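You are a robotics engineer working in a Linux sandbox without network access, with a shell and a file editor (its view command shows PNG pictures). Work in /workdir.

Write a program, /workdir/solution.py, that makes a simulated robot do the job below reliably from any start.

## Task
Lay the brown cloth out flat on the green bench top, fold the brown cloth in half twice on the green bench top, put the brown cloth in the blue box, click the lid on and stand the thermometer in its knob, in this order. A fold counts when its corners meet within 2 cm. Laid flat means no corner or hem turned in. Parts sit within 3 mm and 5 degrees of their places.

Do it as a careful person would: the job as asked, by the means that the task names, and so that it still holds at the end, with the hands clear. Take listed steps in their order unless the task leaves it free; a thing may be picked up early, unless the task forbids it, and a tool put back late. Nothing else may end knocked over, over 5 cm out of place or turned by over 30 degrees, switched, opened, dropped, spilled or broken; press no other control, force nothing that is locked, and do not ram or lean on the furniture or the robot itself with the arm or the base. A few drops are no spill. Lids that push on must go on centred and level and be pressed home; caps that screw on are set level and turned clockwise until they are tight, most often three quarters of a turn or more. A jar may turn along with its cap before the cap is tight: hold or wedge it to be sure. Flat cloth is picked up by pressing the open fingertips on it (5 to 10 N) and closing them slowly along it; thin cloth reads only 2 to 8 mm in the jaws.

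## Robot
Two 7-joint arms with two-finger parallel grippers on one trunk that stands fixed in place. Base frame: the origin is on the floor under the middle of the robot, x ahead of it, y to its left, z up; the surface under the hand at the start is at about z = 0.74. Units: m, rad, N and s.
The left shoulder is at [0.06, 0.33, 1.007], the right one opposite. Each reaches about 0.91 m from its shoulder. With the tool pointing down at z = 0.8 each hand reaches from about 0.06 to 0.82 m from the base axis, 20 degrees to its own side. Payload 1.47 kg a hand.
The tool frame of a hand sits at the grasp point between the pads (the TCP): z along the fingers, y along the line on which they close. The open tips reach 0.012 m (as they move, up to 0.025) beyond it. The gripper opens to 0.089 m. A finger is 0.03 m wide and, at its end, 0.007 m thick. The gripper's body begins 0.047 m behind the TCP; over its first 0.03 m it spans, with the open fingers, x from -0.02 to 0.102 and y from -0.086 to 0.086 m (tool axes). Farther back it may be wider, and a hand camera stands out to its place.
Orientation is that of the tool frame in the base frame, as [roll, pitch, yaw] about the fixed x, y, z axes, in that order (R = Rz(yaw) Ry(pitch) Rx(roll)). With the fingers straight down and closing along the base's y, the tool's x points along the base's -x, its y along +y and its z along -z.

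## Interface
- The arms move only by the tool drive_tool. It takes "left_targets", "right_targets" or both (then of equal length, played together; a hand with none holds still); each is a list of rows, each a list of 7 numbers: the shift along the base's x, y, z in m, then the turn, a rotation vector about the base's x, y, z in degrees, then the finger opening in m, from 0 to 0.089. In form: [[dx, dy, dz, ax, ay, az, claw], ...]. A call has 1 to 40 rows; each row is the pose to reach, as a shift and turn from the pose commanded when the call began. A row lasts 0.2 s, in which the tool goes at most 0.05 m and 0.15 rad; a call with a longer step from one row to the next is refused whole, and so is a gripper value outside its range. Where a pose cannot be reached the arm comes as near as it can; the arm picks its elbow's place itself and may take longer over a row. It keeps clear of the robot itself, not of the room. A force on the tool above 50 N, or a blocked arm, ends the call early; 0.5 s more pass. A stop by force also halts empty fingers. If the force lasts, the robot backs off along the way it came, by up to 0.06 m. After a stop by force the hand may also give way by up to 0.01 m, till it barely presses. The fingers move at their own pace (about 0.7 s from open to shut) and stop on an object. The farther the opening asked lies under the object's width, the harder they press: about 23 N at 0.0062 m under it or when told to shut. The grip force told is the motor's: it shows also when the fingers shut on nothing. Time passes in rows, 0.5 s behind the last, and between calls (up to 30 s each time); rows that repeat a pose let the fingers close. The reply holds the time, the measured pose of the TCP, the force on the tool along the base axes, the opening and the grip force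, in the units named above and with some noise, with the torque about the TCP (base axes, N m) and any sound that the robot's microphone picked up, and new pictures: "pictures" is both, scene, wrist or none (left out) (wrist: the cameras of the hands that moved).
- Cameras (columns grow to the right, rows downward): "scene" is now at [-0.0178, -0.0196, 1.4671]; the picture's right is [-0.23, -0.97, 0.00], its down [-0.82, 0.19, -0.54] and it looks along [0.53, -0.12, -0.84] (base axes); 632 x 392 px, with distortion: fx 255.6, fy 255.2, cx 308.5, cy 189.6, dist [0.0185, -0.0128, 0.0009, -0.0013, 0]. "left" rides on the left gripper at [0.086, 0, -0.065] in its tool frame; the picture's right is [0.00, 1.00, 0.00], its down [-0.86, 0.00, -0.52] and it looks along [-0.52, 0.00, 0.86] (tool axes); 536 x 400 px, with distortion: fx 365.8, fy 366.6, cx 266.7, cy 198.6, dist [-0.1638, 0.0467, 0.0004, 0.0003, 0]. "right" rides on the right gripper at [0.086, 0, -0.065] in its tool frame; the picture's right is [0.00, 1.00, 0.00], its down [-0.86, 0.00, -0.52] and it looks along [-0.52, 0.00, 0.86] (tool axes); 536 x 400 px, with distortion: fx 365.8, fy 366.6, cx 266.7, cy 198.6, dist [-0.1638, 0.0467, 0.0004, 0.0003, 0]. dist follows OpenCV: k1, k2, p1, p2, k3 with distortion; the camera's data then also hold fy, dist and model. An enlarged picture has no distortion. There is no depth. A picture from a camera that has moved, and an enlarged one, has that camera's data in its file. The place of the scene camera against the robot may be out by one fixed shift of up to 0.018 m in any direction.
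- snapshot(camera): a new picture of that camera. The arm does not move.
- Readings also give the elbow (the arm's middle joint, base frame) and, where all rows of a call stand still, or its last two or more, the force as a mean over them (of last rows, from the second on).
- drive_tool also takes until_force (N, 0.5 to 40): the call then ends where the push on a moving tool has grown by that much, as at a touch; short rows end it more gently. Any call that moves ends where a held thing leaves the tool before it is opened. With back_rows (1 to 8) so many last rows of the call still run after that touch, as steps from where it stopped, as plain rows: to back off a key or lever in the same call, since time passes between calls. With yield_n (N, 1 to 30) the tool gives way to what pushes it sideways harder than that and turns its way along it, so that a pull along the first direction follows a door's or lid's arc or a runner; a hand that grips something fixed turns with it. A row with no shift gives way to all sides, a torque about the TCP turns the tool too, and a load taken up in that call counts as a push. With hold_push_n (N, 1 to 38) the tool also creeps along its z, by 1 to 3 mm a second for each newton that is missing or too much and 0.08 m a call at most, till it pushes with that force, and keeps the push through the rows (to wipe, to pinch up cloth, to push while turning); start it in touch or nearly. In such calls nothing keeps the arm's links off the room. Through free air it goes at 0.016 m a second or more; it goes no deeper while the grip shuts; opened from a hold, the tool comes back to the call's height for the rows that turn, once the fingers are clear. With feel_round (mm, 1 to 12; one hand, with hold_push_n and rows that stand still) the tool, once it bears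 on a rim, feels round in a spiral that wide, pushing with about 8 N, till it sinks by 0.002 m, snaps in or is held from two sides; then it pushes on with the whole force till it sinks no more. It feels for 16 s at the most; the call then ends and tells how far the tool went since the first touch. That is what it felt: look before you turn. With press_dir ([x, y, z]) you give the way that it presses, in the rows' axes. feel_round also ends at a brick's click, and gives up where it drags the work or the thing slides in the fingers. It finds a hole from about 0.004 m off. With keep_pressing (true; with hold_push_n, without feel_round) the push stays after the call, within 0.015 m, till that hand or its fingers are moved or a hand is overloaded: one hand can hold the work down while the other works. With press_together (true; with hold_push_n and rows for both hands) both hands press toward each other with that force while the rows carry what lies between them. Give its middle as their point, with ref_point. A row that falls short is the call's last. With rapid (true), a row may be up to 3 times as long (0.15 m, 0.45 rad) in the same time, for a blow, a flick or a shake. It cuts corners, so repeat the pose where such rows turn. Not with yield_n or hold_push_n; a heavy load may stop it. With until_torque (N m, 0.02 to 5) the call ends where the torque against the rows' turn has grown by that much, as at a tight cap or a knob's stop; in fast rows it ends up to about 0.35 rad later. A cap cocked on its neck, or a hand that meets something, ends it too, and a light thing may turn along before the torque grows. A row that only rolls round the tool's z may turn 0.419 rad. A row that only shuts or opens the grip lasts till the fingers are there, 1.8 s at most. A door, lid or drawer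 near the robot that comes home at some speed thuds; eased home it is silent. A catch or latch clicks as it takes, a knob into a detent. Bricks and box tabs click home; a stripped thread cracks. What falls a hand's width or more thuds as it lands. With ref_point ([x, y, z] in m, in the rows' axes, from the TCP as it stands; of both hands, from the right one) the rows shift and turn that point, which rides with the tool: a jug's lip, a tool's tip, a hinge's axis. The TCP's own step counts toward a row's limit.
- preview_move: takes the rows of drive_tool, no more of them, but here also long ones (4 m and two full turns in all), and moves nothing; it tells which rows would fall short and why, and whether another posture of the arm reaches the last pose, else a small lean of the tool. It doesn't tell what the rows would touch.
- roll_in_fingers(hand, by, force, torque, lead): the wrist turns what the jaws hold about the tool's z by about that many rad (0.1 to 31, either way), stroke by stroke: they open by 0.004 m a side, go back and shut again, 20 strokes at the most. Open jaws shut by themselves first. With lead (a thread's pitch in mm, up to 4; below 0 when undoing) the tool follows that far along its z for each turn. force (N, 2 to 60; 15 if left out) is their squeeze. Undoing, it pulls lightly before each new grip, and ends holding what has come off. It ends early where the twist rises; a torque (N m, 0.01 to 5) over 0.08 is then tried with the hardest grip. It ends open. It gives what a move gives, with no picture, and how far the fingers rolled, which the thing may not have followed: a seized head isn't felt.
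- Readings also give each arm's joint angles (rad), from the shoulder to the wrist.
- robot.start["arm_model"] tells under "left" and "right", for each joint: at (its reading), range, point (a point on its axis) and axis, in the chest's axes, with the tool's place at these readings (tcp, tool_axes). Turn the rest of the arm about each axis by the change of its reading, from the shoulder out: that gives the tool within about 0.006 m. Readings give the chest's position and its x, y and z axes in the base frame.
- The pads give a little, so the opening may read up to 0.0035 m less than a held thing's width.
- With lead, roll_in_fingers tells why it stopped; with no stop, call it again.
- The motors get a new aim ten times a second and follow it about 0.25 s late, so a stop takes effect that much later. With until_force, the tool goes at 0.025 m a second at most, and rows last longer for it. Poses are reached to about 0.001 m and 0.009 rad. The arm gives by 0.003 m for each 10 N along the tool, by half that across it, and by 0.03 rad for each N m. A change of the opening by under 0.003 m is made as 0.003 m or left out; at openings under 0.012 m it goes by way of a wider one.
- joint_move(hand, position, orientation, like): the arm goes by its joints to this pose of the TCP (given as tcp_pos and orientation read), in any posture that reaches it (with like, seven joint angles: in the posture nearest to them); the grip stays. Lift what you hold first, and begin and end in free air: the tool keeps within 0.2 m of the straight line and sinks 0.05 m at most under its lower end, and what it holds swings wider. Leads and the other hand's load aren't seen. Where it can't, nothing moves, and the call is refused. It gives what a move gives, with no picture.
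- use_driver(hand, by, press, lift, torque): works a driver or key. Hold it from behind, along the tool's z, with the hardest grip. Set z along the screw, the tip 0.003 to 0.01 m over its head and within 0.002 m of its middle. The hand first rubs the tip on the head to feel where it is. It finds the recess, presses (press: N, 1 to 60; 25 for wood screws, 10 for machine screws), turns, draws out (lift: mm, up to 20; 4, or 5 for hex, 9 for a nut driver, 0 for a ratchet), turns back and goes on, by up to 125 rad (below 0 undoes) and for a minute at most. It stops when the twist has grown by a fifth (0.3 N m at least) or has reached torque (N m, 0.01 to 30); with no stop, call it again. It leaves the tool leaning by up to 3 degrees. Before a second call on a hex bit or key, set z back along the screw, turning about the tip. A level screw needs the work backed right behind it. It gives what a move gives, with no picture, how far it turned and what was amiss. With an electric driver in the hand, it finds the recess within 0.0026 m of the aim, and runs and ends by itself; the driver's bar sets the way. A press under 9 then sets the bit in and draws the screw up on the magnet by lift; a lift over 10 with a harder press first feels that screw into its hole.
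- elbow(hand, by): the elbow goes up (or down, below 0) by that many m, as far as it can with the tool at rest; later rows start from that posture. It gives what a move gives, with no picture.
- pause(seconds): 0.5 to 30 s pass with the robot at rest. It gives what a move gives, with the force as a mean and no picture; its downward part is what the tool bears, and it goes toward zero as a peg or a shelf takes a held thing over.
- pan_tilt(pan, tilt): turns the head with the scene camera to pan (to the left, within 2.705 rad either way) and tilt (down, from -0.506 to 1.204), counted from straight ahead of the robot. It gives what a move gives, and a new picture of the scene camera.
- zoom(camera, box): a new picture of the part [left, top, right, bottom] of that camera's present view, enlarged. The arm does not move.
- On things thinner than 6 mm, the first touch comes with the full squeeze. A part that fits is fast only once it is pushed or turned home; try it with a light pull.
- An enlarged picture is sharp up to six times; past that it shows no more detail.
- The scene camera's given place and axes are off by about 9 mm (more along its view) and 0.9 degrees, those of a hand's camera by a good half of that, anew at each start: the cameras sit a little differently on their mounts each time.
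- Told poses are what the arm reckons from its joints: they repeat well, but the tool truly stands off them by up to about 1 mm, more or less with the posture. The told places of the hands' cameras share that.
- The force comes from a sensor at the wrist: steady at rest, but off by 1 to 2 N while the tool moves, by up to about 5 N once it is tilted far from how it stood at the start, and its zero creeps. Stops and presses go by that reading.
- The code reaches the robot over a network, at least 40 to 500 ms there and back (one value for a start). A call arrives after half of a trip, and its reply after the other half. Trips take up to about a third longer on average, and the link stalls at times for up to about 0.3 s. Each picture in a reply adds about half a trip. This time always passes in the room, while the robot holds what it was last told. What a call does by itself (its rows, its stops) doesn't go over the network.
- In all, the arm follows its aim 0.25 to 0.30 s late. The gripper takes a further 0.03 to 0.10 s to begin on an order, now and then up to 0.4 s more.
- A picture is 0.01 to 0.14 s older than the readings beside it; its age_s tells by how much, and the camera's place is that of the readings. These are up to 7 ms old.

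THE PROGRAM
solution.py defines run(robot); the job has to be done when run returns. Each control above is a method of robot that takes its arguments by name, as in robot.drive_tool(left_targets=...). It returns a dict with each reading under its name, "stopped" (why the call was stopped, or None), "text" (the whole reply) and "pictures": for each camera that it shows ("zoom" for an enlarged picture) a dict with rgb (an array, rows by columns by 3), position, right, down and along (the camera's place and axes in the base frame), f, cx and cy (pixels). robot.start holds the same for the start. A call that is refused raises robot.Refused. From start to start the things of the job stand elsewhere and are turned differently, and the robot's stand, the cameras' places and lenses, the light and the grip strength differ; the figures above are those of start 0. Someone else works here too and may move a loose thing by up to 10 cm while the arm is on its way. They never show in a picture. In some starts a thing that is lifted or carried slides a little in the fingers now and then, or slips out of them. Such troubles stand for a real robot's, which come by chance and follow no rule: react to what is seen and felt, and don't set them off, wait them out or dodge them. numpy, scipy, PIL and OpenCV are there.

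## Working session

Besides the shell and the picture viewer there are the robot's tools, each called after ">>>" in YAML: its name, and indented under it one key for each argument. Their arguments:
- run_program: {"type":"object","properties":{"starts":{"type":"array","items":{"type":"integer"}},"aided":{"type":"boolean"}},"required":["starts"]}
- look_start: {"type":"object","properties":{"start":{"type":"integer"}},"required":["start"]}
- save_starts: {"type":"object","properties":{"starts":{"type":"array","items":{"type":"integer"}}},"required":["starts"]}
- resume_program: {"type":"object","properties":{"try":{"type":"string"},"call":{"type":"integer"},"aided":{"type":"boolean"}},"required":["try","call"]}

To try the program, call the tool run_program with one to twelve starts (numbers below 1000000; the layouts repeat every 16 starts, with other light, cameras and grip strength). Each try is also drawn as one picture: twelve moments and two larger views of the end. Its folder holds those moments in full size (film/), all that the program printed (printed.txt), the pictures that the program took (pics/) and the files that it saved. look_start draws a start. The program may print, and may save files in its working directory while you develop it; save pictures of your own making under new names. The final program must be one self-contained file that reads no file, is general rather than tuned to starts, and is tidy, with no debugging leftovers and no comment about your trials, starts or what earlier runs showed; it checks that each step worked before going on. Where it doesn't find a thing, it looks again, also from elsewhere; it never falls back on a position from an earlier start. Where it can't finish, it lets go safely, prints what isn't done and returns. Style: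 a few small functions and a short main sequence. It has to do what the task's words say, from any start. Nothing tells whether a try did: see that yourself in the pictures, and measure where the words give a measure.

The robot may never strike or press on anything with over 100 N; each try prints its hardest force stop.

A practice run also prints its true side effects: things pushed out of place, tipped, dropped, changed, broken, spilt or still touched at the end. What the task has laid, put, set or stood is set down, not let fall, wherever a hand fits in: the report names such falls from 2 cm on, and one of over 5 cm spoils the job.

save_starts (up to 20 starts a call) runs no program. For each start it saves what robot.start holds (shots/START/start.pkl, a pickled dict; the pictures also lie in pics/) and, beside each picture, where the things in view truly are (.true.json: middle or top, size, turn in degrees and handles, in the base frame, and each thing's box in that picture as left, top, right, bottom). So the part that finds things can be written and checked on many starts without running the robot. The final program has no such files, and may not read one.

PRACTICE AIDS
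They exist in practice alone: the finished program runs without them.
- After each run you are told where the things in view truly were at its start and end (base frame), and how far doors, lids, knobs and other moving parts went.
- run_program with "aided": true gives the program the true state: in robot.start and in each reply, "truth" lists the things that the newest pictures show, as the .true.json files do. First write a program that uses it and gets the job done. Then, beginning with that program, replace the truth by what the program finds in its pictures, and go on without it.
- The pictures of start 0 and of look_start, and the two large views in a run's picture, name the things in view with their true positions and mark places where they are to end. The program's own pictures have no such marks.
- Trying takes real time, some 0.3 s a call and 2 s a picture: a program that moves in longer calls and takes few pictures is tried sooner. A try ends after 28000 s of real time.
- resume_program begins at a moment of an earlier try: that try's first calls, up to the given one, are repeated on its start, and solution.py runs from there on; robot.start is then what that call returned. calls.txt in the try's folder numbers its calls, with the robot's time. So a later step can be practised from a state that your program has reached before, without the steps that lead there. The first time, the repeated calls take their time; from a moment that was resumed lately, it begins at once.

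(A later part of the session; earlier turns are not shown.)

```bash
cd /workdir && cat dev/vision.py dev/outline.py dev/survey.py
```

```text
# ------------------------------------------------------------------ pictures

class View:
    """A picture with its camera; `mount` (shift, then turn, in camera axes) corrects the camera's told place."""

    def __init__(self, picture, camera, mount=np.zeros(6)):
        self.camera, self.rgb = camera, np.asarray(picture["rgb"])
        self.told = np.array(picture["position"], float), Rot.from_matrix(
            np.column_stack([picture[k] for k in ("right", "down", "along")])).as_matrix()
        f = picture["f"]
        self.lens = np.array([[f, 0, picture["cx"]], [0, picture.get("fy", f), picture["cy"]], [0, 0, 1.0]])
        self.dist = np.array(picture.get("dist", np.zeros(5)), float)
        self.correct(mount)
        smooth = cv2.GaussianBlur(self.rgb.astype(np.float32), (0, 0), 0.9) + 4
        red, blue = np.log(smooth[..., 0] / smooth[..., 1]), np.log(smooth[..., 2] / smooth[..., 1])
        greenish = (red < -0.1) & (blue < 0.02) & (red + blue < -0.25) & (smooth[..., 1] > 40)
        bench = np.median(smooth[greenish], axis=0) if greenish.mean() > 0.01 else np.array([105, 137, 118.0])
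        self.red, self.blue = red - np.log(bench[0] / bench[1]), blue - np.log(bench[2] / bench[1])
        self.bright = smooth[..., 1] / bench[1]

    def correct(self, mount):
        pos, axes = self.told
        self.pos, self.axes = pos + axes @ mount[:3], axes @ Rot.from_rotvec(mount[3:]).as_matrix()

    def mask(self, colour):
        red, blue, bright = self.red, self.blue, self.bright
        return {"green": (abs(red) < 0.12) & (abs(blue) < 0.16) & (bright > 0.3),
                "blue": (blue > 0.3) & (blue - red > 0.3),
                "brown": (red > 0.22) & (red - blue > 0.3) & (bright > 0.1),
                "dark": (red > 0.1) & (blue > 0.05) & (abs(red - blue) < 0.25) & (bright < 0.85),
                "white": (red > 0.12) & (abs(red - blue - 0.1) < 0.22) & (bright > 1.0)}[colour]

    def flat(self, pixels):
        """Pixels as points of the undistorted picture plane at distance 1."""
        pixels = np.asarray(pixels, float).reshape(-1, 1, 2)
        return cv2.undistortPointsIter(pixels, self.lens, self.dist, None, None, (3, 20, 1e-8)).reshape(-1, 2)

    def project(self, points):
        local = (np.atleast_2d(points) - self.pos) @ self.axes
        return local[:, :2] / np.maximum(local[:, 2:], 0.01)

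    def through_lens(self, flat):
        rays = np.column_stack([np.clip(flat, -1.4, 1.4), np.ones(len(flat))])
        return cv2.projectPoints(rays, np.zeros(3), np.zeros(3), self.lens, self.dist)[0].reshape(-1, 2)

    def pixels(self, points):
        return self.through_lens(self.project(points))

    def on_plane(self, pixels, z):
        """Where the rays through these pixels meet the level plane at height z, as x and y."""
        flat = self.flat(pixels)
        rays = np.column_stack([flat, np.ones(len(flat))]) @ self.axes.T
        return (self.pos + rays * ((z - self.pos[2]) / np.minimum(rays[:, 2:], -1e-3)))[:, :2]

    def region(self, points):
        """The mask of the pixels that the hull of these points covers."""
        hull = cv2.convexHull(np.float32(self.project(points)))[:, 0]
        rim = self.through_lens(np.linspace(hull, np.roll(hull, -1, 0), 100, axis=1).reshape(-1, 2))
        return cv2.fillPoly(np.zeros(self.rgb.shape[:2], np.uint8), [rim.round().astype(np.int32)], 1) > 0


def grown(mask, by):
    kernel = cv2.getStructuringElement(cv2.MORPH_ELLIPSE, (2 * abs(by) + 1,) * 2)
    return (cv2.dilate if by > 0 else cv2.erode)(mask.astype(np.uint8), kernel) > 0


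def blobs(mask, least=20):
    """The outer contours of a mask, the largest first."""
    found = cv2.findContours(mask.astype(np.uint8), cv2.RETR_EXTERNAL, cv2.CHAIN_APPROX_NONE)[0]
    return [c[:, 0] for c in sorted(found, key=cv2.contourArea, reverse=True) if cv2.contourArea(c) >= least]


def sharpen(view, contour, weights):
    """Moves contour points along their normals to where the weighted colour falls off outward."""
    tangent = (np.roll(contour, -4, 0) - np.roll(contour, 4, 0)).astype(float)
    outward = tangent[:, ::-1] * [1, -1] / np.maximum(np.linalg.norm(tangent, axis=1, keepdims=True), 1e-6)
    outward *= np.sign(cv2.contourArea(contour, oriented=True))
    steps = np.arange(-3, 3.6, 0.5)
    where = (contour[:, None] + outward[:, None] * steps[:, None]).astype(np.float32)
    channel = cv2.GaussianBlur(view.rgb.astype(np.float32) @ np.float32(weights), (0, 0), 0.7)
    fall = np.maximum(-np.diff(cv2.remap(channel, where[..., 0], where[..., 1], cv2.INTER_LINEAR)), 0) ** 3 + 1e-6
    return contour + outward * (fall @ (steps[1:] - 0.25) / fall.sum(1))[:, None]


def largest(mask, least, name):
    """The contour of the mask's largest blob, small gaps closed."""
    found = blobs(grown(grown(mask, 2), -2), least)
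    if not found:
        raise Failed("the %s is not where it was looked for" % name)
    return found[0]


def edge_points(view, contour, weights, beside=None):
    """The contour's sub-pixel points in the picture plane, where it lies next to the colour `beside`."""
    rows, columns = view.rgb.shape[:2]
    keep = (contour.min(1) > 4) & (contour[:, 0] < columns - 5) & (contour[:, 1] < rows - 5)
    if beside:
        keep &= grown(grown(view.mask(beside), -2), 7)[contour[:, 1], contour[:, 0]]
    if keep.sum() < 30:
        raise Failed("too little of an outline shows")
    return view.flat(sharpen(view, contour, weights)[keep][::3])


def slab(place, size, *heights):
    """The corners of a rectangle or square at place (x, y, yaw in degrees), at each of these heights."""
    half = np.array([direction(place[2]), direction(place[2] + 90)]) * np.reshape(size, (-1, 1)) / 2
    return np.array([at(place[:2] + np.dot(signs, half), z) for z in heights
                     for signs in ((1, 1), (-1, 1), (-1, -1), (1, -1))])


def rings(centre, profile, frame=Rot.identity()):
    """Points round a turned shape, given as (height along the frame's z, radius) pairs."""
    circle = direction(np.arange(0, 360, 10)).T
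    return centre + frame.apply(np.vstack([np.column_stack([r * circle, np.full(36, z)]) for z, r in profile]))


def outside(view, points, solid):
    """How far, in pixels, picture-plane points lie outside the silhouette of a convex solid."""
    shown = view.project(solid)
    hull = shown[cv2.convexHull(shown.astype(np.float32), returnPoints=False)[:, 0]]
    normals = (np.roll(hull, -1, 0) - hull)[:, ::-1] * [1, -1]
    normals /= np.maximum(np.linalg.norm(normals, axis=1, keepdims=True), 1e-12)
    return (points @ normals.T - (hull * normals).sum(1)).max(1) * view.lens[0, 0]



def robust_fit(residuals, start, scale, noise=0.5):
    """The values that bring most residuals near zero, and the mean misfit that is left."""
    for loss, width in (("soft_l1", 5.0), ("cauchy", noise)):
        start = least_squares(residuals, start, loss=loss, f_scale=width, x_scale=scale, max_nfev=40).x
    return start, np.minimum(np.abs(residuals(start)), 4).mean()


def fit_shape(shape, sightings, guess, turns=(0,), noise=0.5):
    """The x, y and yaw for which the silhouette of shape(place) fits these (view, edge points), and the misfit."""
    residuals = lambda place: np.concatenate([outside(view, points, shape(place)) for view, points in sightings])
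    fits = [robust_fit(residuals, np.r_[guess[:2], turn], [0.01, 0.01, 5], noise) for turn in turns]
    return min(fits, key=lambda fit: fit[1])


def gap(a, b):
    """The distance between two convex outlines, seen from above; below zero where they overlap."""
    ways = direction(np.arange(0, 360, 5))
    return ((np.atleast_2d(a)[:, :2] @ ways).min(0) - (np.atleast_2d(b)[:, :2] @ ways).max(0)).max()

# ------------------------------------------------------------------ the cloth's outline

SPACING = 0.002
FULL = 0.325           # the side of the flat cloth's outline


def cloth_outline(view):
    """The cloth's outline on the bench, counter-clockwise, a point every SPACING; None if it isn't in view."""
    found = blobs(grown(grown(view.mask("brown"), 2), -2), 300)
    if not found:
        return None
    line = view.on_plane(sharpen(view, found[0], (1, -1, 0)), BENCH + 0.002)
    line = gaussian_filter1d(line, 1.5, axis=0, mode="wrap")
    if cv2.contourArea(np.float32(line), oriented=True) < 0:
        line = line[::-1]
    line = np.vstack([line, line[:1]])
    run = np.r_[0, np.cumsum(np.linalg.norm(np.diff(line, axis=0), axis=1))]
    return np.column_stack([np.interp(np.arange(0, run[-1], SPACING), run, c) for c in line.T])


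def bend(line, span):
    """The left turn, in degrees, between the chords to `span` points behind and ahead."""
    behind, ahead = line - np.roll(line, span, 0), np.roll(line, -span, 0) - line
    return wrapped(heading(ahead.T) - heading(behind.T))


def roughness(view, line):
    """For each outline point, how strongly the shading changes just inside it: about 0 on flat cloth, 1 on folds."""
    shade = np.log(cv2.GaussianBlur(view.rgb[..., 0].astype(np.float32), (0, 0), 1.5) + 4)
    scale = view.lens[0, 0] / np.linalg.norm(view.pos - at(line.mean(0), BENCH)) / 1000
    creases = np.hypot(*np.gradient(shade)) * scale * grown(view.mask("brown"), -4)
    chord = np.roll(line, -5, 0) - np.roll(line, 5, 0)
    inward = across(chord.T).T / np.maximum(np.linalg.norm(chord, axis=1, keepdims=True), 1e-6)
    samples = []
    for depth in np.arange(0.004, 0.026, 0.002):
        where = view.pixels(np.column_stack([line + depth * inward, np.full(len(line), BENCH)])).astype(np.float32)
        samples.append(cv2.remap(creases.astype(np.float32), where[None, :, 0], where[None, :, 1], cv2.INTER_LINEAR)[0])
    return np.minimum(gaussian_filter1d(np.max(samples, axis=0), 3, mode="wrap") / 0.08, 1)


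def tips(line, rough):
    """The outline's outward tips, each with its two edges' directions and how unlike a free corner it looks."""
    turning = bend(line, 8)
    found = []
    for i in np.flatnonzero((turning > 30) & (turning == maximum_filter1d(turning, 17, mode="wrap"))):
        point = lambda k: line[(i + k) % len(line)]
        ahead, behind = unit(point(14) - point(3)), unit(point(-14) - point(-3))
        angle = np.degrees(np.arccos(ahead @ behind))
        crooked = sum(np.degrees(np.arccos(np.clip(unit(point(24 * s) - point(13 * s)) @ e, -1, 1)))
                      for s, e in ((1, ahead), (-1, behind)))
        doubt = abs(angle - 90) / 45 + min(crooked, 60) / 120 + 1.5 * rough[np.arange(i - 15, i + 16) % len(line)].mean()
        found.append(SimpleNamespace(index=i, pos=point(0), ahead=ahead, behind=behind, doubt=doubt))
    return found


def quadrangle(line):
    """The four-sided figure that the outline's straight stretches make, counter-clockwise."""
    rough = cv2.boxPoints(cv2.minAreaRect(np.float32(line))).astype(float)
    rough = rough[np.argsort(heading((rough - rough.mean(0)).T))]
    sides = []
    for a, b in zip(rough, np.roll(rough, -1, 0)):
        along, inward = (line - a) @ (b - a) / np.sum((b - a) ** 2), (line - a) @ across(unit(b - a))
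        near = line[(abs(along - 0.5) < 0.42) & (inward < 0.04)]
        if len(near) < 10:
            return rough
        fit = cv2.fitLine(np.float32(near * 1000), cv2.DIST_HUBER, 1.5, 0.01, 0.01)[:, 0]
        sides.append(np.r_[across(fit[:2]), across(fit[:2]) @ fit[2:] / 1000])
    pairs = np.stack([np.roll(sides, 1, 0), sides], 1)
    return np.linalg.solve(pairs[..., :2], pairs[..., 2:])[..., 0]


def shape_of(view, line):
    """The cloth as it lies: its outline, the fitted corners, and how well it fills that figure."""
    corners = quadrangle(line)
    sides = np.linalg.norm(np.roll(corners, -1, 0) - corners, axis=1)
    off = np.array([cv2.pointPolygonTest(np.float32(corners), (float(x), float(y)), True) for x, y in line])
    blunt = np.array([np.linalg.norm(line - c, axis=1).min() for c in corners])
    rough, area = roughness(view, line), cv2.contourArea(np.float32(line))
    oblong = abs(np.exp(4j * np.radians(heading((np.roll(line, -8, 0) - np.roll(line, 8, 0)).T))).mean())
    return SimpleNamespace(line=line, rough=rough, tips=tips(line, rough), corners=corners, sides=sides, middle=corners.mean(0),
                           blunts=blunt, blunt=blunt.max(), dent=off.max(), bulge=-off.min(), area=area,
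                           spread=area > 0.55 * CLOTH ** 2 and oblong > 0.57)


def inside(cloth, point):
    """How far a point lies inside the cloth's outline."""
    return cv2.pointPolygonTest(np.float32(cloth.line), (float(point[0]), float(point[1])), True)


def square_round(cloth, sound):
    """The corners of the full-size square that holds the outline and runs along most of its smooth stretches;
    those that face the given ways are more likely to be true hems."""
    tangents = heading((np.roll(cloth.line, -4, 0) - np.roll(cloth.line, 4, 0)).T)
    trust = (1 - 0.7 * cloth.rough) * (1 + (abs(wrapped(tangents[:, None] - 90 - np.array(sound))) < 30).any(1))

    def two_sides(angle):
        run = cloth.line @ direction(angle)
        weight = trust * (abs(wrapped(tangents - angle + 90, 180)) < 20)
        middles = np.linspace(run.max() - FULL / 2, run.min() + FULL / 2, 60)
        scores = np.exp(-((abs(run - middles[:, None]) - FULL / 2) / 0.005) ** 2) @ weight
        return scores.max(), middles[scores.argmax()] * direction(angle)

    fits = np.array([two_sides(angle) for angle in range(180)], object).reshape(2, 90, 2).sum(0)
    angle = np.argmax(fits[:, 0])
    return slab(np.r_[fits[angle, 1], angle], FULL, 0)[:, :2]

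# ------------------------------------------------------------------ finding the things

BOX_RIM, BOX_FILL = 0.102, 0.058
LID_PLUG, LID_PLATE, LID_HEIGHT = 0.008, 0.012, 0.04
SOLIDS = {"box": (0.222, 0, BOX_RIM), "lid": (0.23, LID_PLUG, LID_PLATE), "stand": ((0.09, 0.07), 0, 0.008)}
COLOURS = {"box": ("blue", (0, -1, 1)), "lid": ("white", (1, 0, 0)), "stand": ("dark", (0, -1, 0))}


def solid(name, place, margin=0.0, foot=BENCH):
    size, low, high = SOLIDS[name]
    return slab(place, np.add(size, 2 * margin), foot + low, foot + high)


def edges_of(view, name, place, margin):
    colour, weights = COLOURS[name]
    contour = largest(view.mask(colour) & view.region(solid(name, place, margin)), 100, name)
    return edge_points(view, contour, weights, "green")


def fit_place(name, sightings, guess):
    place, misfit = fit_shape(lambda p: solid(name, p), sightings, guess, (0, 45, 90, 135) if name == "stand" else (0, 45))
    dbg("   FIT", name, place, "%.2f" % misfit, dbg_true(name))  #DBG
    if misfit > 3.0:
        raise Failed("the %s does not look as it should" % name)
    return place


def bench_outline(view):
    outline = view.on_plane(largest(grown(view.mask("green"), -1), 2000, "bench"), BENCH)
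    return cv2.boxPoints(cv2.minAreaRect(np.float32(outline))).astype(float)


def bench_mask(view, world, near=None, within=0.0):
    """The pixels that show the bench top short of its edges, if asked only near a point."""
    step, (rows, columns) = 4, view.rgb.shape[:2]
    grid = np.mgrid[:rows:step, :columns:step]
    points = view.on_plane(grid[::-1].reshape(2, -1).T + step / 2, BENCH)
    keep = inset(world, points) > 0.012
    if near is not None:
        keep &= np.linalg.norm(points - near[:2], axis=1) < within
    return np.kron(keep.reshape(grid.shape[1:]), np.ones((step, step), bool))[:rows, :columns]


def inset(world, points):
    """How far these points lie inside the bench's edges."""
    offsets = np.atleast_2d(points)[:, :2] - world.bench.mean(0)
    sides = world.bench[1] - world.bench[0], world.bench[2] - world.bench[1]
    return np.min([np.linalg.norm(side) / 2 - np.abs(offsets @ unit(side)) for side in sides], axis=0)


def spot(view, world, name):
    """The rough middle of the box (large and blue), the lid (a small blue thing on white) or the stand (dark)."""
    mask = view.mask("dark" if name == "stand" else "blue") & bench_mask(view, world)
    if name == "stand":
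        mask = grown(mask & ~view.region(solid("box", world.box, 0.02)), -2)
    for contour in blobs(grown(mask, 1), 15):
        z = BENCH + {"box": 0.06, "lid": 0.026, "stand": 0.008}[name]
        middle, radius = cv2.minEnclosingCircle(np.float32(view.on_plane(contour, z)))
        white = view.mask("white")[view.region(slab(np.r_[middle, 0], 0.15, BENCH))].mean()
        if {"box": radius > 0.1, "lid": radius < 0.05 and white > 0.45, "stand": 0.03 < radius < 0.085}[name]:
            return np.r_[middle, 0]
    raise Failed("the %s is not in view" % name)


def search(rig, find):
    """Gives find(scene picture); where that fails, takes the hands out of the way and turns the head to look again."""
    for pan, tilt in ((None, None), (0.0, 0.95), (0.45, 0.95), (-0.45, 0.95), (0.0, 0.7)):
        if pan is not None:
            rig.park()
            rig.call("pan_tilt", pan=pan, tilt=tilt)
        try:
            return find(rig.look("scene"))
        except Failed as trouble:
            missing = trouble
    raise missing


def locate(rig, world, name):
    """Finds the box, the lid or the stand in an enlarged scene picture, notes its place and gives the sighting."""
    def find(scene):
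        guess = spot(scene, world, name)
        view = rig.zoom(scene, solid(name, guess, 0.07))
        sighting = view, edges_of(view, name, guess, 0.08 if name != "stand" else 0.03)
        setattr(world, name, fit_place(name, [sighting], guess))
        return sighting

    return search(rig, find)


def eye_pose(hand, target, distance, yaw):
    """The pose whose camera sees the target from that distance, above the fingers in the picture."""
    pose = Pose([0, 0, 0], yaw, 0.7 * reach_lean(hand, at(target, target[2] + distance + 0.02)))
    return pose.placing([0.086 - distance * np.sin(0.4), 0, distance * np.cos(0.4) - 0.065], target)


def calibrate(rig, world, sightings):
    """Fits the three cameras' mounts together with the places of box and lid."""
    cameras, names = list(rig.mounts), ["box", "lid"]
    spread = np.concatenate([[0.012] * 6 if c == "scene" else [0.004] * 3 + [0.006] * 3 for c in cameras])

    def misfits(x):
        for name, view, points in sightings:
            view.correct(x[:18].reshape(3, 6)[cameras.index(view.camera)])
            yield outside(view, points, solid(name, x[18:].reshape(2, 3)[names.index(name)]))

    x, _ = robust_fit(lambda x: np.concatenate([*misfits(x), x[:18] / spread]),
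                      np.r_[np.zeros(18), world.box, world.lid], np.r_[spread, [0.005, 0.005, 1] * 2])
    dbg("calibrated", [np.median(np.abs(m)).round(2) for m in misfits(x)], x[18:])  #DBG
    if max(np.median(np.abs(m)) for m in misfits(x)) > 1.0:
        raise Failed("the pictures of box and lid do not agree")
    rig.mounts = dict(zip(cameras, x[:18].reshape(3, 6)))
    world.box, world.lid = x[18:].reshape(2, 3)


def survey(rig, world):
    """Finds bench, box, lid and stand, and calibrates the cameras on box and lid."""
    for hand in SIDE:
        rig.reset_posture(hand)
    world.bench = search(rig, bench_outline)
    watched = {"left": "lid", "right": "box"}
    sightings = [(name, *locate(rig, world, name)) for name in watched.values()]
    for yaw in (180, 90, 0):
        rig.move({hand: eye_pose(hand, at(getattr(world, name), BENCH + SOLIDS[name][2]), 0.34, yaw * SIDE[hand])
                  for hand, name in watched.items()}, rest=2, pictures="wrist")
        for hand, name in watched.items():
            view = View(rig.last["pictures"][hand], hand)
            sightings.append((name, view, edges_of(view, name, getattr(world, name), 0.05)))
    calibrate(rig, world, sightings)
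    rig.park()
    world.bench = search(rig, bench_outline)
    locate(rig, world, "stand")
```

```bash
cd /workdir && cat dev/lid.py dev/thermo.py; cat /tmp/post3.py; cat dev/off.py; cat /tmp/chk.py; cat folds.py; cat /tmp/f2.py
```

```text
# ------------------------------------------------------------------ taking and setting down rigid things

def look_from(rig, hand, pose):
    rig.go({hand: pose}, rest=2, pictures="wrist")
    return View(rig.last["pictures"][hand], hand, rig.mounts[hand])


def carried(pose, place, goal, turn=0.0):
    """The pose that brings a thing held at this place to the goal, turned about the vertical."""
    spin = Rot.from_euler("z", turn, degrees=True)
    return Pose(at(goal, 0) + spin.apply(pose.pos - at(place, 0)), pose.yaw + turn,
                spin.apply(at(pose.lean, 0))[:2], pose.grip)


def shut_on(rig, hand, pose, width):
    rig.go({hand: pose.but(grip=0.0)}, rest=1)
    if abs(rig.width(hand) + 0.001 - width) > 0.004:
        raise Failed("the %s hand did not get hold" % hand)
    return pose.but(grip=0.0)


def seize(rig, hand, grip, shift_seen, width):
    """Takes a last look from just above the grip, comes down by feel and shuts; gives the holding pose."""
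    rig.go({hand: above(hand, grip)}, step=0.048)
    shift = shift_seen(look_from(rig, hand, grip.moved(0.05 * UP)))
    if np.linalg.norm(shift) > 0.007:
        raise Failed("the thing to be taken has moved")
    grip = grip.moved(at(shift, 0))
    rig.move({hand: [grip.moved(0.04 * UP), grip]}, step=0.01, until_force=5)
    short = rig.pose(hand).pos[2] - grip.pos[2]
    if short > 0.004:
        raise Failed("the fingers come down on something")
    return shut_on(rig, hand, grip.moved(max(short, 0) * UP), width)


def set_down(rig, hand, pose, opening):
    """Lowers what the hand holds till it touches, near this pose, and opens the fingers."""
    rig.go({hand: pose.moved(0.014 * UP)}, step=0.02)
    rig.move({hand: pose.moved(-0.006 * UP)}, step=0.002, until_force=2.5)
    rig.go({hand: rig.pose(hand).but(grip=opening)}, rest=1)


def withdraw(rig, hand):
    rig.go({hand: rig.pose(hand).moved(0.07 * UP)}, step=0.025)


def push_down(rig, force, rows=8, **options):
    """Presses with the right hand where it stands; gives the height of its TCP afterwards."""
    rig.call("drive_tool", right_targets=[[0.0] * 7] * rows, hold_push_n=force, **options)
    return rig.pose("right").pos[2]


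# ------------------------------------------------------------------ the lid

KNOB = 0.032
SEATED = BENCH + BOX_RIM - LID_PLUG      # the height of the lid's foot on the closed box


def see_knob(view, place, foot=BENCH):
    """Where the knob of a lid whose foot is at this height stands in a hand's picture."""
    knob = lambda p: rings(at(p, foot), [(LID_PLATE, KNOB / 2), (LID_HEIGHT - 0.0005, KNOB / 2)])
    near = view.region(slab(np.r_[place[:2], 0], 0.08, foot, foot + LID_HEIGHT))
    points = edge_points(view, largest(view.mask("blue") & near, 400, "knob"), (-1, 0, 0.3))
    found, misfit = fit_shape(knob, [(view, points)], place)
    dbg("   KNOB", found[:2], "%.2f" % misfit, dbg_true("lid"))  #DBG
    if misfit > 2.6:
        raise Failed("the knob does not look as it should")
    return found[:2]


def take_lid(rig, world, hand):
    """Grips the knob square to the lid's edges, leaning about the closing line if the reach calls for it."""
    tips = at(world.lid, BENCH + LID_PLATE + 0.004)
    lean = 1.3 * np.linalg.norm(reach_lean(hand, tips))
    yaw = wrist_yaw(hand, heading(tips[:2] - SHOULDER[hand]) + 180) if lean else 110 * SIDE[hand]
    yaw += wrapped(world.lid[2] - yaw, 90)
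    grip = leaning(tips + (0.012 + 0.015 * np.sin(np.radians(lean))) * UP, yaw, lean, 0.06, 0.01)
    return seize(rig, hand, grip, lambda view: see_knob(view, world.lid) - world.lid[:2], KNOB)


def shift_lid(rig, world, place):
    """Carries the lid low over the bench with the left hand and sets it down at a new place."""
    swept = np.vstack([solid("lid", p) for p in (world.lid, place)])
    lift = UP * (0.016 if all(gap(swept, o) > 0.02 for o in small_things(rig, world)) else 0.06)
    grip = take_lid(rig, world, "left")
    goal = carried(grip, world.lid, place, wrapped(place[2] - world.lid[2], 90))
    rig.go({"left": [grip.moved(lift), goal.moved(lift)]}, step=0.03)
    set_down(rig, "left", goal, 0.06)
    withdraw(rig, "left")
    rig.park("left")
    locate(rig, world, "lid")


def lid_askew(rig, world, foot):
    """By how many degrees the lid, held over the box, is turned against it in the scene camera."""
    view = rig.zoom(rig.look("scene"), solid("lid", world.box, 0.04, foot))
    contour = largest(view.mask("white") & view.region(solid("lid", world.box, 0.03, foot)), 400, "lid")
    place, misfit = fit_shape(lambda p: solid("lid", p, 0, foot), [(view, edge_points(view, contour, (1, 0, 0), "green"))],
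                              world.box, [world.box[2]])
    dbg("   ASKEW", place - world.box, "%.2f" % misfit, dbg_true("lid"), dbg_true("box")); dbg_save("askew", [view])  #DBG
    return wrapped(place[2] - world.box[2], 90) if misfit < 2.6 else 0.0


def click_home(rig, seat):
    """Lowers the lid on the box and presses it; feels round first if it stays on the rim. Tells whether it clicked."""
    heard = len(rig.sounds)
    rig.move({"right": seat.moved(-0.003 * UP)}, step=0.002, until_force=5)
    if push_down(rig, 10, 4) > seat.pos[2] + 0.006:
        push_down(rig, 12, 2, feel_round=6)
    for force in (28, 38):
        depth = seat.pos[2] - push_down(rig, force)
        dbg("   pressed", depth, dbg_true("lid"), dbg_true("box"), rig.sounds[heard:])  #DBG
        if any("snap" in sound or "click" in sound for sound in rig.sounds[heard:]):
            return True
    return False


def close_box(rig, world):
    """Brings the lid within the right hand's reach, sets it on the box and presses it home."""
    locate(rig, world, "box")
    locate(rig, world, "lid")
    if stretch_of("right", world.lid) > 0.68:
        shift_lid(rig, world, np.r_[world.middle - [0, 0.03], world.box[2]])
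    grip = take_lid(rig, world, "right")
    seat = carried(grip, grip.pos, world.box, wrapped(world.box[2] - world.lid[2], 90)).moved((SEATED - BENCH) * UP)
    over = seat.moved(0.025 * UP)
    rig.go({"right": [grip.but(pos=at(grip.pos, over.pos[2])), over]}, rest=1)
    for _ in range(2):
        askew = lid_askew(rig, world, SEATED + 0.025)
        seat.yaw -= askew * (abs(askew) > 0.7)
        rig.go({"right": seat.moved(0.02 * UP)})
        if click_home(rig, seat):
            rig.go({"right": rig.pose("right").but(grip=0.06)}, rest=1)
            withdraw(rig, "right")
            world.lid = world.box
            return
        rig.go({"right": seat.moved(0.025 * UP)}, step=0.01, rest=1)
    rig.go({"right": grip.but(pos=at(grip.pos, over.pos[2]))})
    set_down(rig, "right", grip, 0.06)
    raise Failed("the lid does not click on")

# ------------------------------------------------------------------ the thermometer

DIAL, STEM_END = 0.04, 0.033      # the dial's width; from the dial's middle to the stem's end
FACE = [(-0.0065, 0.0194)]
BACK = [(0.0065, 0.02), (STEM_END, 0.002)]
FLANK = [(-0.007, 0.0188), (0.007, 0.018), (STEM_END, 0.002)]     # its sides mirror the bench and look narrower
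# For each tilt of the stem from straight down in which it can rest: the height of the dial's middle, and what shows.
RESTS = {0: (STEM_END, FACE), 57: (0.0206, FLANK), 90: (0.02, FLANK), 180: (0.007, BACK)}


def stem_frame(tilt, way):
    return Rot.from_euler("yz", [180 - tilt, way], degrees=True)


def strange(view, world, near=None, within=0.0):
    """The mask of what is on the bench besides cloth, box, lid and stand."""
    stand = np.vstack([solid("stand", world.stand, 0.004), rings(at(world.stand, BENCH), [(0.036, 0.016)])])
    mask = bench_mask(view, world, near, within) & ~view.mask("green") & ~grown(view.mask("brown"), 2)
    for points, bright in ((stand, view.mask("white")), (solid("box", world.box, 0.012), False),
                           (solid("lid", world.lid, 0.006), False)):
        if near is None or gap(points, near) < within + 0.05:
            mask &= ~view.region(points) | bright
    return grown(grown(mask & (view.bright > 0.45), -1), 1)


def spot_thermometer(scene, world):
    for contour in blobs(strange(scene, world), 12):
        middle, radius = cv2.minEnclosingCircle(np.float32(scene.on_plane(contour, BENCH + 0.025)))
        if 0.012 < radius < 0.05:
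            return np.array(middle)
    raise Failed("the thermometer is not in view")


def hull_points(view, mask):
    hull = cv2.convexHull(largest(mask, 400, "thermometer"))
    return view.flat(blobs(cv2.fillConvexPoly(np.zeros(mask.shape, np.uint8), hull, 1))[0][::3])


def see_thermometer(views, world, near, tilts=RESTS):
    """How the thermometer rests in a hand's pictures: the dial's middle, the stem's tilt and the way it points."""
    masks = [strange(view, world, near, 0.07) for view in views]
    whites = [grown(grown(mask & view.mask("white"), -2), 2) for view, mask in zip(views, masks)]
    fits = []
    for tilt in (t for t in tilts if t or all(blobs(white, 400) for white in whites)):
        height, profile = RESTS[tilt]
        sightings = [(view, hull_points(view, mask)) for view, mask in zip(views, masks if tilt else whites)]
        guess = views[0].on_plane(largest(masks[0], 400, "thermometer"), BENCH + height).mean(0)
        for foot in [BENCH] + [BENCH + SOLIDS["stand"][2]] * bool(gap(guess, solid("stand", world.stand)) < 0.01):
            place, misfit = fit_shape(lambda p: rings(at(p, foot + height), profile, stem_frame(tilt, p[2])),
                                      sightings, guess, range(0, 360, 45 if tilt % 180 else 360), noise=2.0)
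            fits.append(SimpleNamespace(middle=at(place, foot + height), tilt=tilt, way=place[2], misfit=misfit))
    best = min(fits, key=lambda fit: fit.misfit, default=None)
    if best: dbg("   TH", best.middle, best.tilt, int(best.way), [(f.tilt, round(float(f.misfit), 2)) for f in fits], dbg_true("thermometer"))  #DBG
    if not best or best.misfit > 2.6:
        raise Failed("the thermometer does not look as it should")
    return best


def small_things(rig, world):
    """The outlines of the stand and the thermometer."""
    locate(rig, world, "stand")
    world.thermometer = search(rig, lambda scene: spot_thermometer(scene, world))
    return solid("stand", world.stand), rings(at(world.thermometer, BENCH), [(0, 0.03)])


def find_thermometer(rig, world, hand=None):
    """Looks at the thermometer from two sides with the hand that is to take it."""
    near = search(rig, lambda scene: spot_thermometer(scene, world))
    hand = hand or ("right" if stretch_of("right", near) < 0.68 and near[1] < world.middle[1] + 0.1 else "left")
    views = [look_from(rig, hand, eye_pose(hand, at(near, BENCH + 0.03), 0.2, yaw * SIDE[hand])) for yaw in (45, 165)]
    dbg_save("th", views)  #DBG
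    return hand, see_thermometer(views, world, near)


def dial_depth(tilt):
    """How far beyond the TCP the dial's middle is taken."""
    return 0.0215 if tilt == 180 else 0.009


def take_thermometer(rig, world, hand, seen, lean=0):
    """Grips the dial by its rim, the hand turned to where it has room, the camera over the face if it lies askew."""
    post, knob = (rings(at(p, 0), [(0, KNOB / 2)]) for p in (world.stand, world.lid))

    def cost(grip):
        fingers, body = slab(np.r_[seen.middle[:2], grip.yaw], (0.03, 0.085), 0), footprint(grip)
        pairs = [(fingers, post), (body, solid("box", world.box, 0.005))]
        pairs += [(fingers, solid("stand", world.stand)), (fingers, solid("lid", world.lid))] * (seen.tilt > 0)
        pairs += [(body, post), (body, knob)] * bool(lean)
        twist = abs(grip.yaw - 170 * SIDE[hand])
        return (sum(max(0, 0.008 - gap(*pair)) for pair in pairs) * 1000 + max(0, twist - 125)
                + (abs(wrapped(grip.yaw - seen.way)) if seen.tilt % 180 else twist) / 180)

    yaws = (seen.way, seen.way + 180) if seen.tilt % 180 else range(0, 360, 10)
    depth = dial_depth(seen.tilt) - 0.012 * np.sin(np.radians(-lean))
    grip = min((leaning(seen.middle, wrist_yaw(hand, yaw), lean, 0.062, depth) for yaw in yaws), key=cost)
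    shift = lambda view: see_thermometer([view], world, seen.middle, [seen.tilt]).middle[:2] - seen.middle[:2]
    return seize(rig, hand, grip, shift, DIAL)


def move_thermometer(rig, world, hand, seen, place, upright):
    """Carries the thermometer to a free place; if asked, tips it there toward standing on its stem."""
    lean = -20 if upright and seen.tilt == 180 else 0
    grip = take_thermometer(rig, world, hand, seen, lean)
    depth = (seen.middle - grip.pos) @ grip.rot.apply(UP)
    upright = upright and (seen.tilt % 180 == 0 or abs(wrapped(grip.yaw - seen.way)) < 90)
    yaw = (168 if upright else 90) * SIDE[hand]
    pose = lambda tilt, lean, depth, grip=0.0: leaning(at(place, BENCH + RESTS[tilt][0]), yaw, lean, grip, depth)
    goal = pose(seen.tilt, lean, depth)
    rig.go({hand: [p.but(pos=at(p.pos, goal.pos[2] + 0.055)) for p in (grip, goal)]}, step=0.035)
    if upright and seen.tilt == 180:
        rig.go({hand: pose(90, 60, depth).moved(0.04 * UP)})
        set_down(rig, hand, pose(90, 60, depth), 0.047)
        rig.go({hand: [pose(90, angle, 0.012, 0.047) for angle in (45, 20, 0, -27)]})
        dbg(dbg_true("thermometer"))  #DBG
        rig.go({hand: shut_on(rig, hand, pose(90, -27, 0.012), DIAL).moved(0.035 * UP)}, step=0.02)
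        goal = pose(0, 63, 0.012)
    elif upright:
        goal = pose(57, 33, depth) if seen.tilt == 90 else pose(0, seen.tilt, depth)
    rig.go({hand: goal.moved(0.03 * UP)})
    set_down(rig, hand, goal, 0.062)
    withdraw(rig, hand)
    rig.park(hand)


def covered(view, place):
    """Whether something hides the top of the knob on the closed box."""
    return view.mask("blue")[view.region(rings(at(place, SEATED + LID_HEIGHT), [(0, 0.006)]))].mean() < 0.5


def feed_stem(rig, world, grip):
    """Takes the upright thermometer over the box and feeds its stem into the knob; tells whether it went in."""
    over = lambda place: grip.but(pos=at(place, grip.pos[2] + SEATED - BENCH + LID_HEIGHT))
    aside = over(world.box[:2] + 0.05 * direction(grip.yaw)).moved(0.02 * UP)
    rig.go({"right": grip.but(pos=at(grip.pos, aside.pos[2]))})
    world.lid = np.r_[see_knob(look_from(rig, "right", aside), world.box, SEATED), world.box[2]]
    touch = over(world.lid)
    for _ in range(2):
        rig.go({"right": touch.moved(0.014 * UP)}, step=0.015)
        rig.move({"right": touch.moved(-0.028 * UP)}, step=0.003, until_force=4)
        if push_down(rig, 8, 6) > touch.pos[2] - 0.012:
            push_down(rig, 10, 2, feel_round=6)
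        sunk = touch.pos[2] - push_down(rig, 12, 5)
        dbg("   sunk", sunk, dbg_true("thermometer"), dbg_true("lid"))  #DBG
        if sunk > 0.012:
            return True
    return False


def stand_in_knob(rig, world):
    """Stands the thermometer up within the right hand's reach, takes it by the dial and sets it into the knob."""
    for _ in range(4):
        hand, seen = find_thermometer(rig, world)
        if hand == "right" and seen.tilt == 0:
            break
        move_thermometer(rig, world, hand, seen, world.middle, upright=True)
    else:
        raise Failed("the thermometer does not stay upright")
    grip = take_thermometer(rig, world, "right", seen)
    if not feed_stem(rig, world, grip):
        rig.go({"right": [p.but(pos=at(p.pos, 0.95)) for p in (rig.pose("right"), grip)]}, step=0.025)
        set_down(rig, "right", grip, 0.062)
        raise Failed("the stem does not find the bore")
    rig.go({"right": rig.pose("right").but(grip=0.062)}, rest=1)
    withdraw(rig, "right")
    if not covered(look_from(rig, "right", eye_pose("right", at(world.lid, SEATED + LID_HEIGHT), 0.2, grip.yaw)), world.lid):
        raise Failed("the thermometer did not stay in the knob")
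exec(open('/tmp/post2.py').read().split("if __name__")[0])
def seam_map(view, corner, one, other):
    """Sharp lines in the cloth, on a millimetre grid that starts at a corner and runs along its two edges."""
    grid = corner + np.mgrid[:160, :160].reshape(2, -1).T @ np.array([one, other]) / 1000
    where = view.pixels(np.column_stack([grid, np.full(len(grid), BENCH + 0.002)])).reshape(160, 160, 2).astype(np.float32)
    shade = cv2.remap(np.log(cv2.GaussianBlur(view.rgb[..., 0].astype(np.float32),(0,0),0.8) + 4), where[..., 0], where[..., 1], cv2.INTER_LINEAR)
    return cv2.GaussianBlur(shade, (0, 0), 0.5) - cv2.GaussianBlur(shade, (0, 0), 1.6)
T=[]
for name,v,line,tr in states(sys.argv[1:],1):
    c=shape_of(v,line)
    if folds_shown(c,0.004)!=2: continue
    k=np.array(tr['own_corners']); D=np.linalg.norm(k[:,None]-k,axis=2).max()
    i=np.argmin(c.corners.sum(1))
    s=seam_map(v,c.corners[i],unit(c.corners[i-3]-c.corners[i]),unit(c.corners[i-1]-c.corners[i]))
    along=abs(cv2.blur(s,(7,1))); down=abs(cv2.blur(s,(1,7)))
    noise=np.median(abs(s[40:140,40:140]))
    a=along[:50,14:28].mean(1); b=down[28:45,:35].mean(0)
    out=[]
    for thr in (0.02,0.03):
        out.append((int(np.flatnonzero(np.r_[1,a]>thr).max()),int(np.flatnonzero(np.r_[1,b]>thr).max())))
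    deep=cv2.blur(abs(s),(4,4))[32:140,20:140]
    print(name,int(D*1000),out,[int(np.hypot(*o)) for o in out],'noise %.4f'%noise,'deep',[(int((deep>t).sum())) for t in (0.025,0.035,0.05)])
    im=cv2.resize(np.clip(128+s[:60,:60][::-1,::-1]*1500,0,255).astype(np.uint8),(240,240))[...,None].repeat(3,2)
    cv2.putText(im,'%s %d'%(name,D*1000),(3,12),0,0.45,(255,255,0),1); T.append(im)
    for p in k: 
        q=v.on_plane(v.pixels([p]),0.742)[0]-c.corners[i]; xy=np.linalg.solve(np.array([unit(c.corners[i-3]-c.corners[i]),unit(c.corners[i-1]-c.corners[i])]).T,q)*4000
        cv2.circle(im,(int(240-xy[1]),int(240-xy[0])),3,(255,0,0),-1)
tile(T,8)
# offline helpers
import pickle,glob,sys,os
for f in ('core','dbg','vision','outline','survey','cloth','fold','lid','thermo','job'):
    if os.path.exists(f'/workdir/dev/{f}.py'): exec(open(f'/workdir/dev/{f}.py').read())
dbg=print
def load_view(d):
    p=dict(rgb=d['rgb'],position=d['told'][0],right=d['told'][1][:,0],down=d['told'][1][:,1],along=d['told'][1][:,2],f=d['lens'][0,0],fy=d['lens'][1,1],cx=d['lens'][0,2],cy=d['lens'][1,2],dist=d['dist'])
    v=View(p,d['camera']); v.pos,v.axes=d['pos'],d['axes']; return v
def load(f):
    return [load_view(o) if isinstance(o,dict) and 'told' in o else o for o in pickle.load(open(f,'rb'))]
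def tile(T,cols,out='/workdir/pics/a.png',size=None):
    if size: T=[cv2.resize(t,size,interpolation=cv2.INTER_AREA) for t in T]
    while len(T)%cols: T.append(np.zeros_like(T[0]))
    cv2.imwrite(out,np.vstack([np.hstack(T[i:i+cols]) for i in range(0,len(T),cols)])[...,::-1])
def topdown(v,c,half=0.2,n=360,z=0.742):
    g=np.linspace(half,-half,n); X,Y=np.meshgrid(g+c[0],g+c[1],indexing='ij')
    px=v.pixels(np.c_[X.ravel(),Y.ravel(),np.full(n*n,z)]).reshape(n,n,2).astype(np.float32)
    return cv2.remap(v.rgb,px[...,0],px[...,1],cv2.INTER_LINEAR)
exec(open('/workdir/dev/off.py').read())
exec(open('/workdir/dev/job.py').read().split('FOLDING = ')[0]) if False else None
P=dict(diag=0.037,jaw=0.036)
import time
for d in sorted(glob.glob('/workdir/runs/051_*')):
  sts=[l[6:] for l in open(d+'/log.txt') if l.startswith('STATE')]
  if not sts: continue
  for f in sorted(glob.glob(d+'/*_cloth.pkl'))[:5]:
    w=SimpleNamespace(**{k:np.array(v) for k,v in eval(sts[-1])['world'].items()}); w.let_go=[]; w.scraped=[180]; w.tried=[]; w.shun=1
    v,line,tr=load(f); cl=shape_of(v,line); t=time.time()
    pl=hem_plans(w,cl); fl=flaws(w,cl) if cl.spread else []
    print(f[-24:], len(pl), [(round(p[0],1),int(p[2]),p[3]) for p in pl[:2]], len(fl), '%.1f'%(time.time()-t))
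# folds.py RUNNO... : true corner offsets after each fold (bottom..top order), mm
import sys,re,glob,ast,numpy as np
np.set_printoptions(precision=0,suppress=True)
I=lambda a:' '.join('%3.0f'%x for x in a)
for r in sys.argv[1:]:
  for d in sorted(glob.glob(f'/workdir/runs/{r}_*'),key=lambda d:int(d.split('start')[1])):
    st=None;prev=None;k=None;w='';var='';order=None;name=d.split('/')[-1].replace('start','');last=None;pend=None
    L=list(open(d+'/log.txt'))
    for i,l in enumerate(L):
        if re.match(r'\[\d+\] (pinch|press)<',l) and st is not None and st>=0 and ('press<' not in l or ' w0.0' in l and float(re.findall(r' w(0\.\d+)',l)[0])<0.02): w+=' '+'/'.join('%.1f'%(float(x)*1000) for x in re.findall(r' w(0\.\d+)',l))
        if re.match(r'\[\d+\] through<',l) and st is not None and st>=0: last='/'.join('%.1f'%(float(x)*1000) for x in re.findall(r' w(0\.\d+)',l))
        if l.startswith('FAILED') and st is not None and st>=0: w+=' FAILED'
        if 'TRUE cloth  [' in l and (i+1>=len(L) or 'SEEN' in L[i+1] or st==2 and 'zoom' in L[i-1] ):
            k=np.array(ast.literal_eval(re.search(r'\[\[.*\]\]',l).group(0)))*1000
            if len(k)<4: continue
            D=np.linalg.norm(k[:,None]-k,axis=2); D2=np.linalg.norm(k[:,None,:2]-k[:,:2],axis=2)
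            if st==0:
                j=1 if D[0,1]<D[0,3] else 3
                pairs=sorted([[0,j],[2,4-j]],key=lambda p:k[p,0].mean())   # near, far
                pairs=[sorted(p,key=lambda i:k[i,2]) for p in pairs]
                a=np.array([np.cos(np.radians(-10)),np.sin(np.radians(-10))]); e=np.array([a[1],-a[0]])
                print('%-7s fold1%s>%s  top-bottom (near,far): out %s along %s  z %s  3D %s'%(name,w,last,I([(k[p[1],:2]-k[p[0],:2])@e for p in pairs]),I([(k[p[1],:2]-k[p[0],:2])@a for p in pairs]),I(k[pairs[0]+pairs[1],2]-741),I([D[p[0],p[1]] for p in pairs])))
                order=pairs[1]+pairs[0][::-1]
            elif st in(1,2) and order:
                q=k[order]-k[order].mean(0)
                print('%-7s %s%s>%s  x %s | y %s | z %s  3D %.0f 2D %.0f'%(name,'fold2' if st==1 else 'box  ' if k[:,2].min()>790 else 'miss ',w,last,I(q[:,0]),I(q[:,1]),I(k[order,2]-k[:,2].min()),D.max(),D2.max()),var.split('}')[st-1] if var.count('}')>=st else '')
            st=None;w=''
        if l.startswith('VARIANT'): var+=re.search(r'{.*}',l).group(0).replace("'",'').replace(': ','=')
        if l.startswith('STAGE'): st=int(l.split()[1]); prev=k; w=''
import sys,re,glob,ast,numpy as np
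for r in sys.argv[1:]:
  for d in sorted(glob.glob(f'/workdir/runs/{r}_*'),key=lambda d:int(d.split('start')[1])):
    L=list(open(d+'/log.txt')); k=None; st=None
    for i,l in enumerate(L):
        if 'TRUE cloth  [' in l: k=np.array(ast.literal_eval(re.search(r'\[\[.*\]\]',l).group(0)))*1000
        if l.startswith('STAGE'): st=int(l.split()[1]); rp=None;w=[]
        if st==1 and 'press<pinch' in l:
            m=re.search(r'r \[([-\d.]+), ([-\d.]+), ([-\d.]+)\] y(\S+) l(\[.*?\]) F(\[.*?\]) w([\d.]+)',l)
            if rp is None: rp=np.array([float(m[j]) for j in (1,2,3)])*1000; F=m[6]; w0=float(m[7])*1000
            w.append(float(m[7])*1000)
        if st==1 and re.search(r'\] pinch<',l): w.append(float(re.findall(r' w([\d.]+)',l)[-1])*1000)
        if st==1 and 'TRUE cloth held' in l and len(k)==4:
            dd=ast.literal_eval(l.split(' d ')[1]); far=sorted(np.argsort(-k[:,0])[:2],key=lambda j:k[j,2])
            pair={(0,1):0,(1,2):1,(2,3):2,(0,3):3}.get(tuple(sorted(far)))
            face=rp[0]-w0/2-1.4
            print(d[-11:].replace('start',''),'bite bot/top %3.0f %3.0f'%tuple(k[far,0]-face),'inset bot/top %3.0f %3.0f'%tuple(rp[1]-k[far,1]),'z',(k[far,2]-741).round(),'w',np.round(w[1:],1),'held',dd[pair] if pair is not None else dd,'z%.1f'%rp[2],F)
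```

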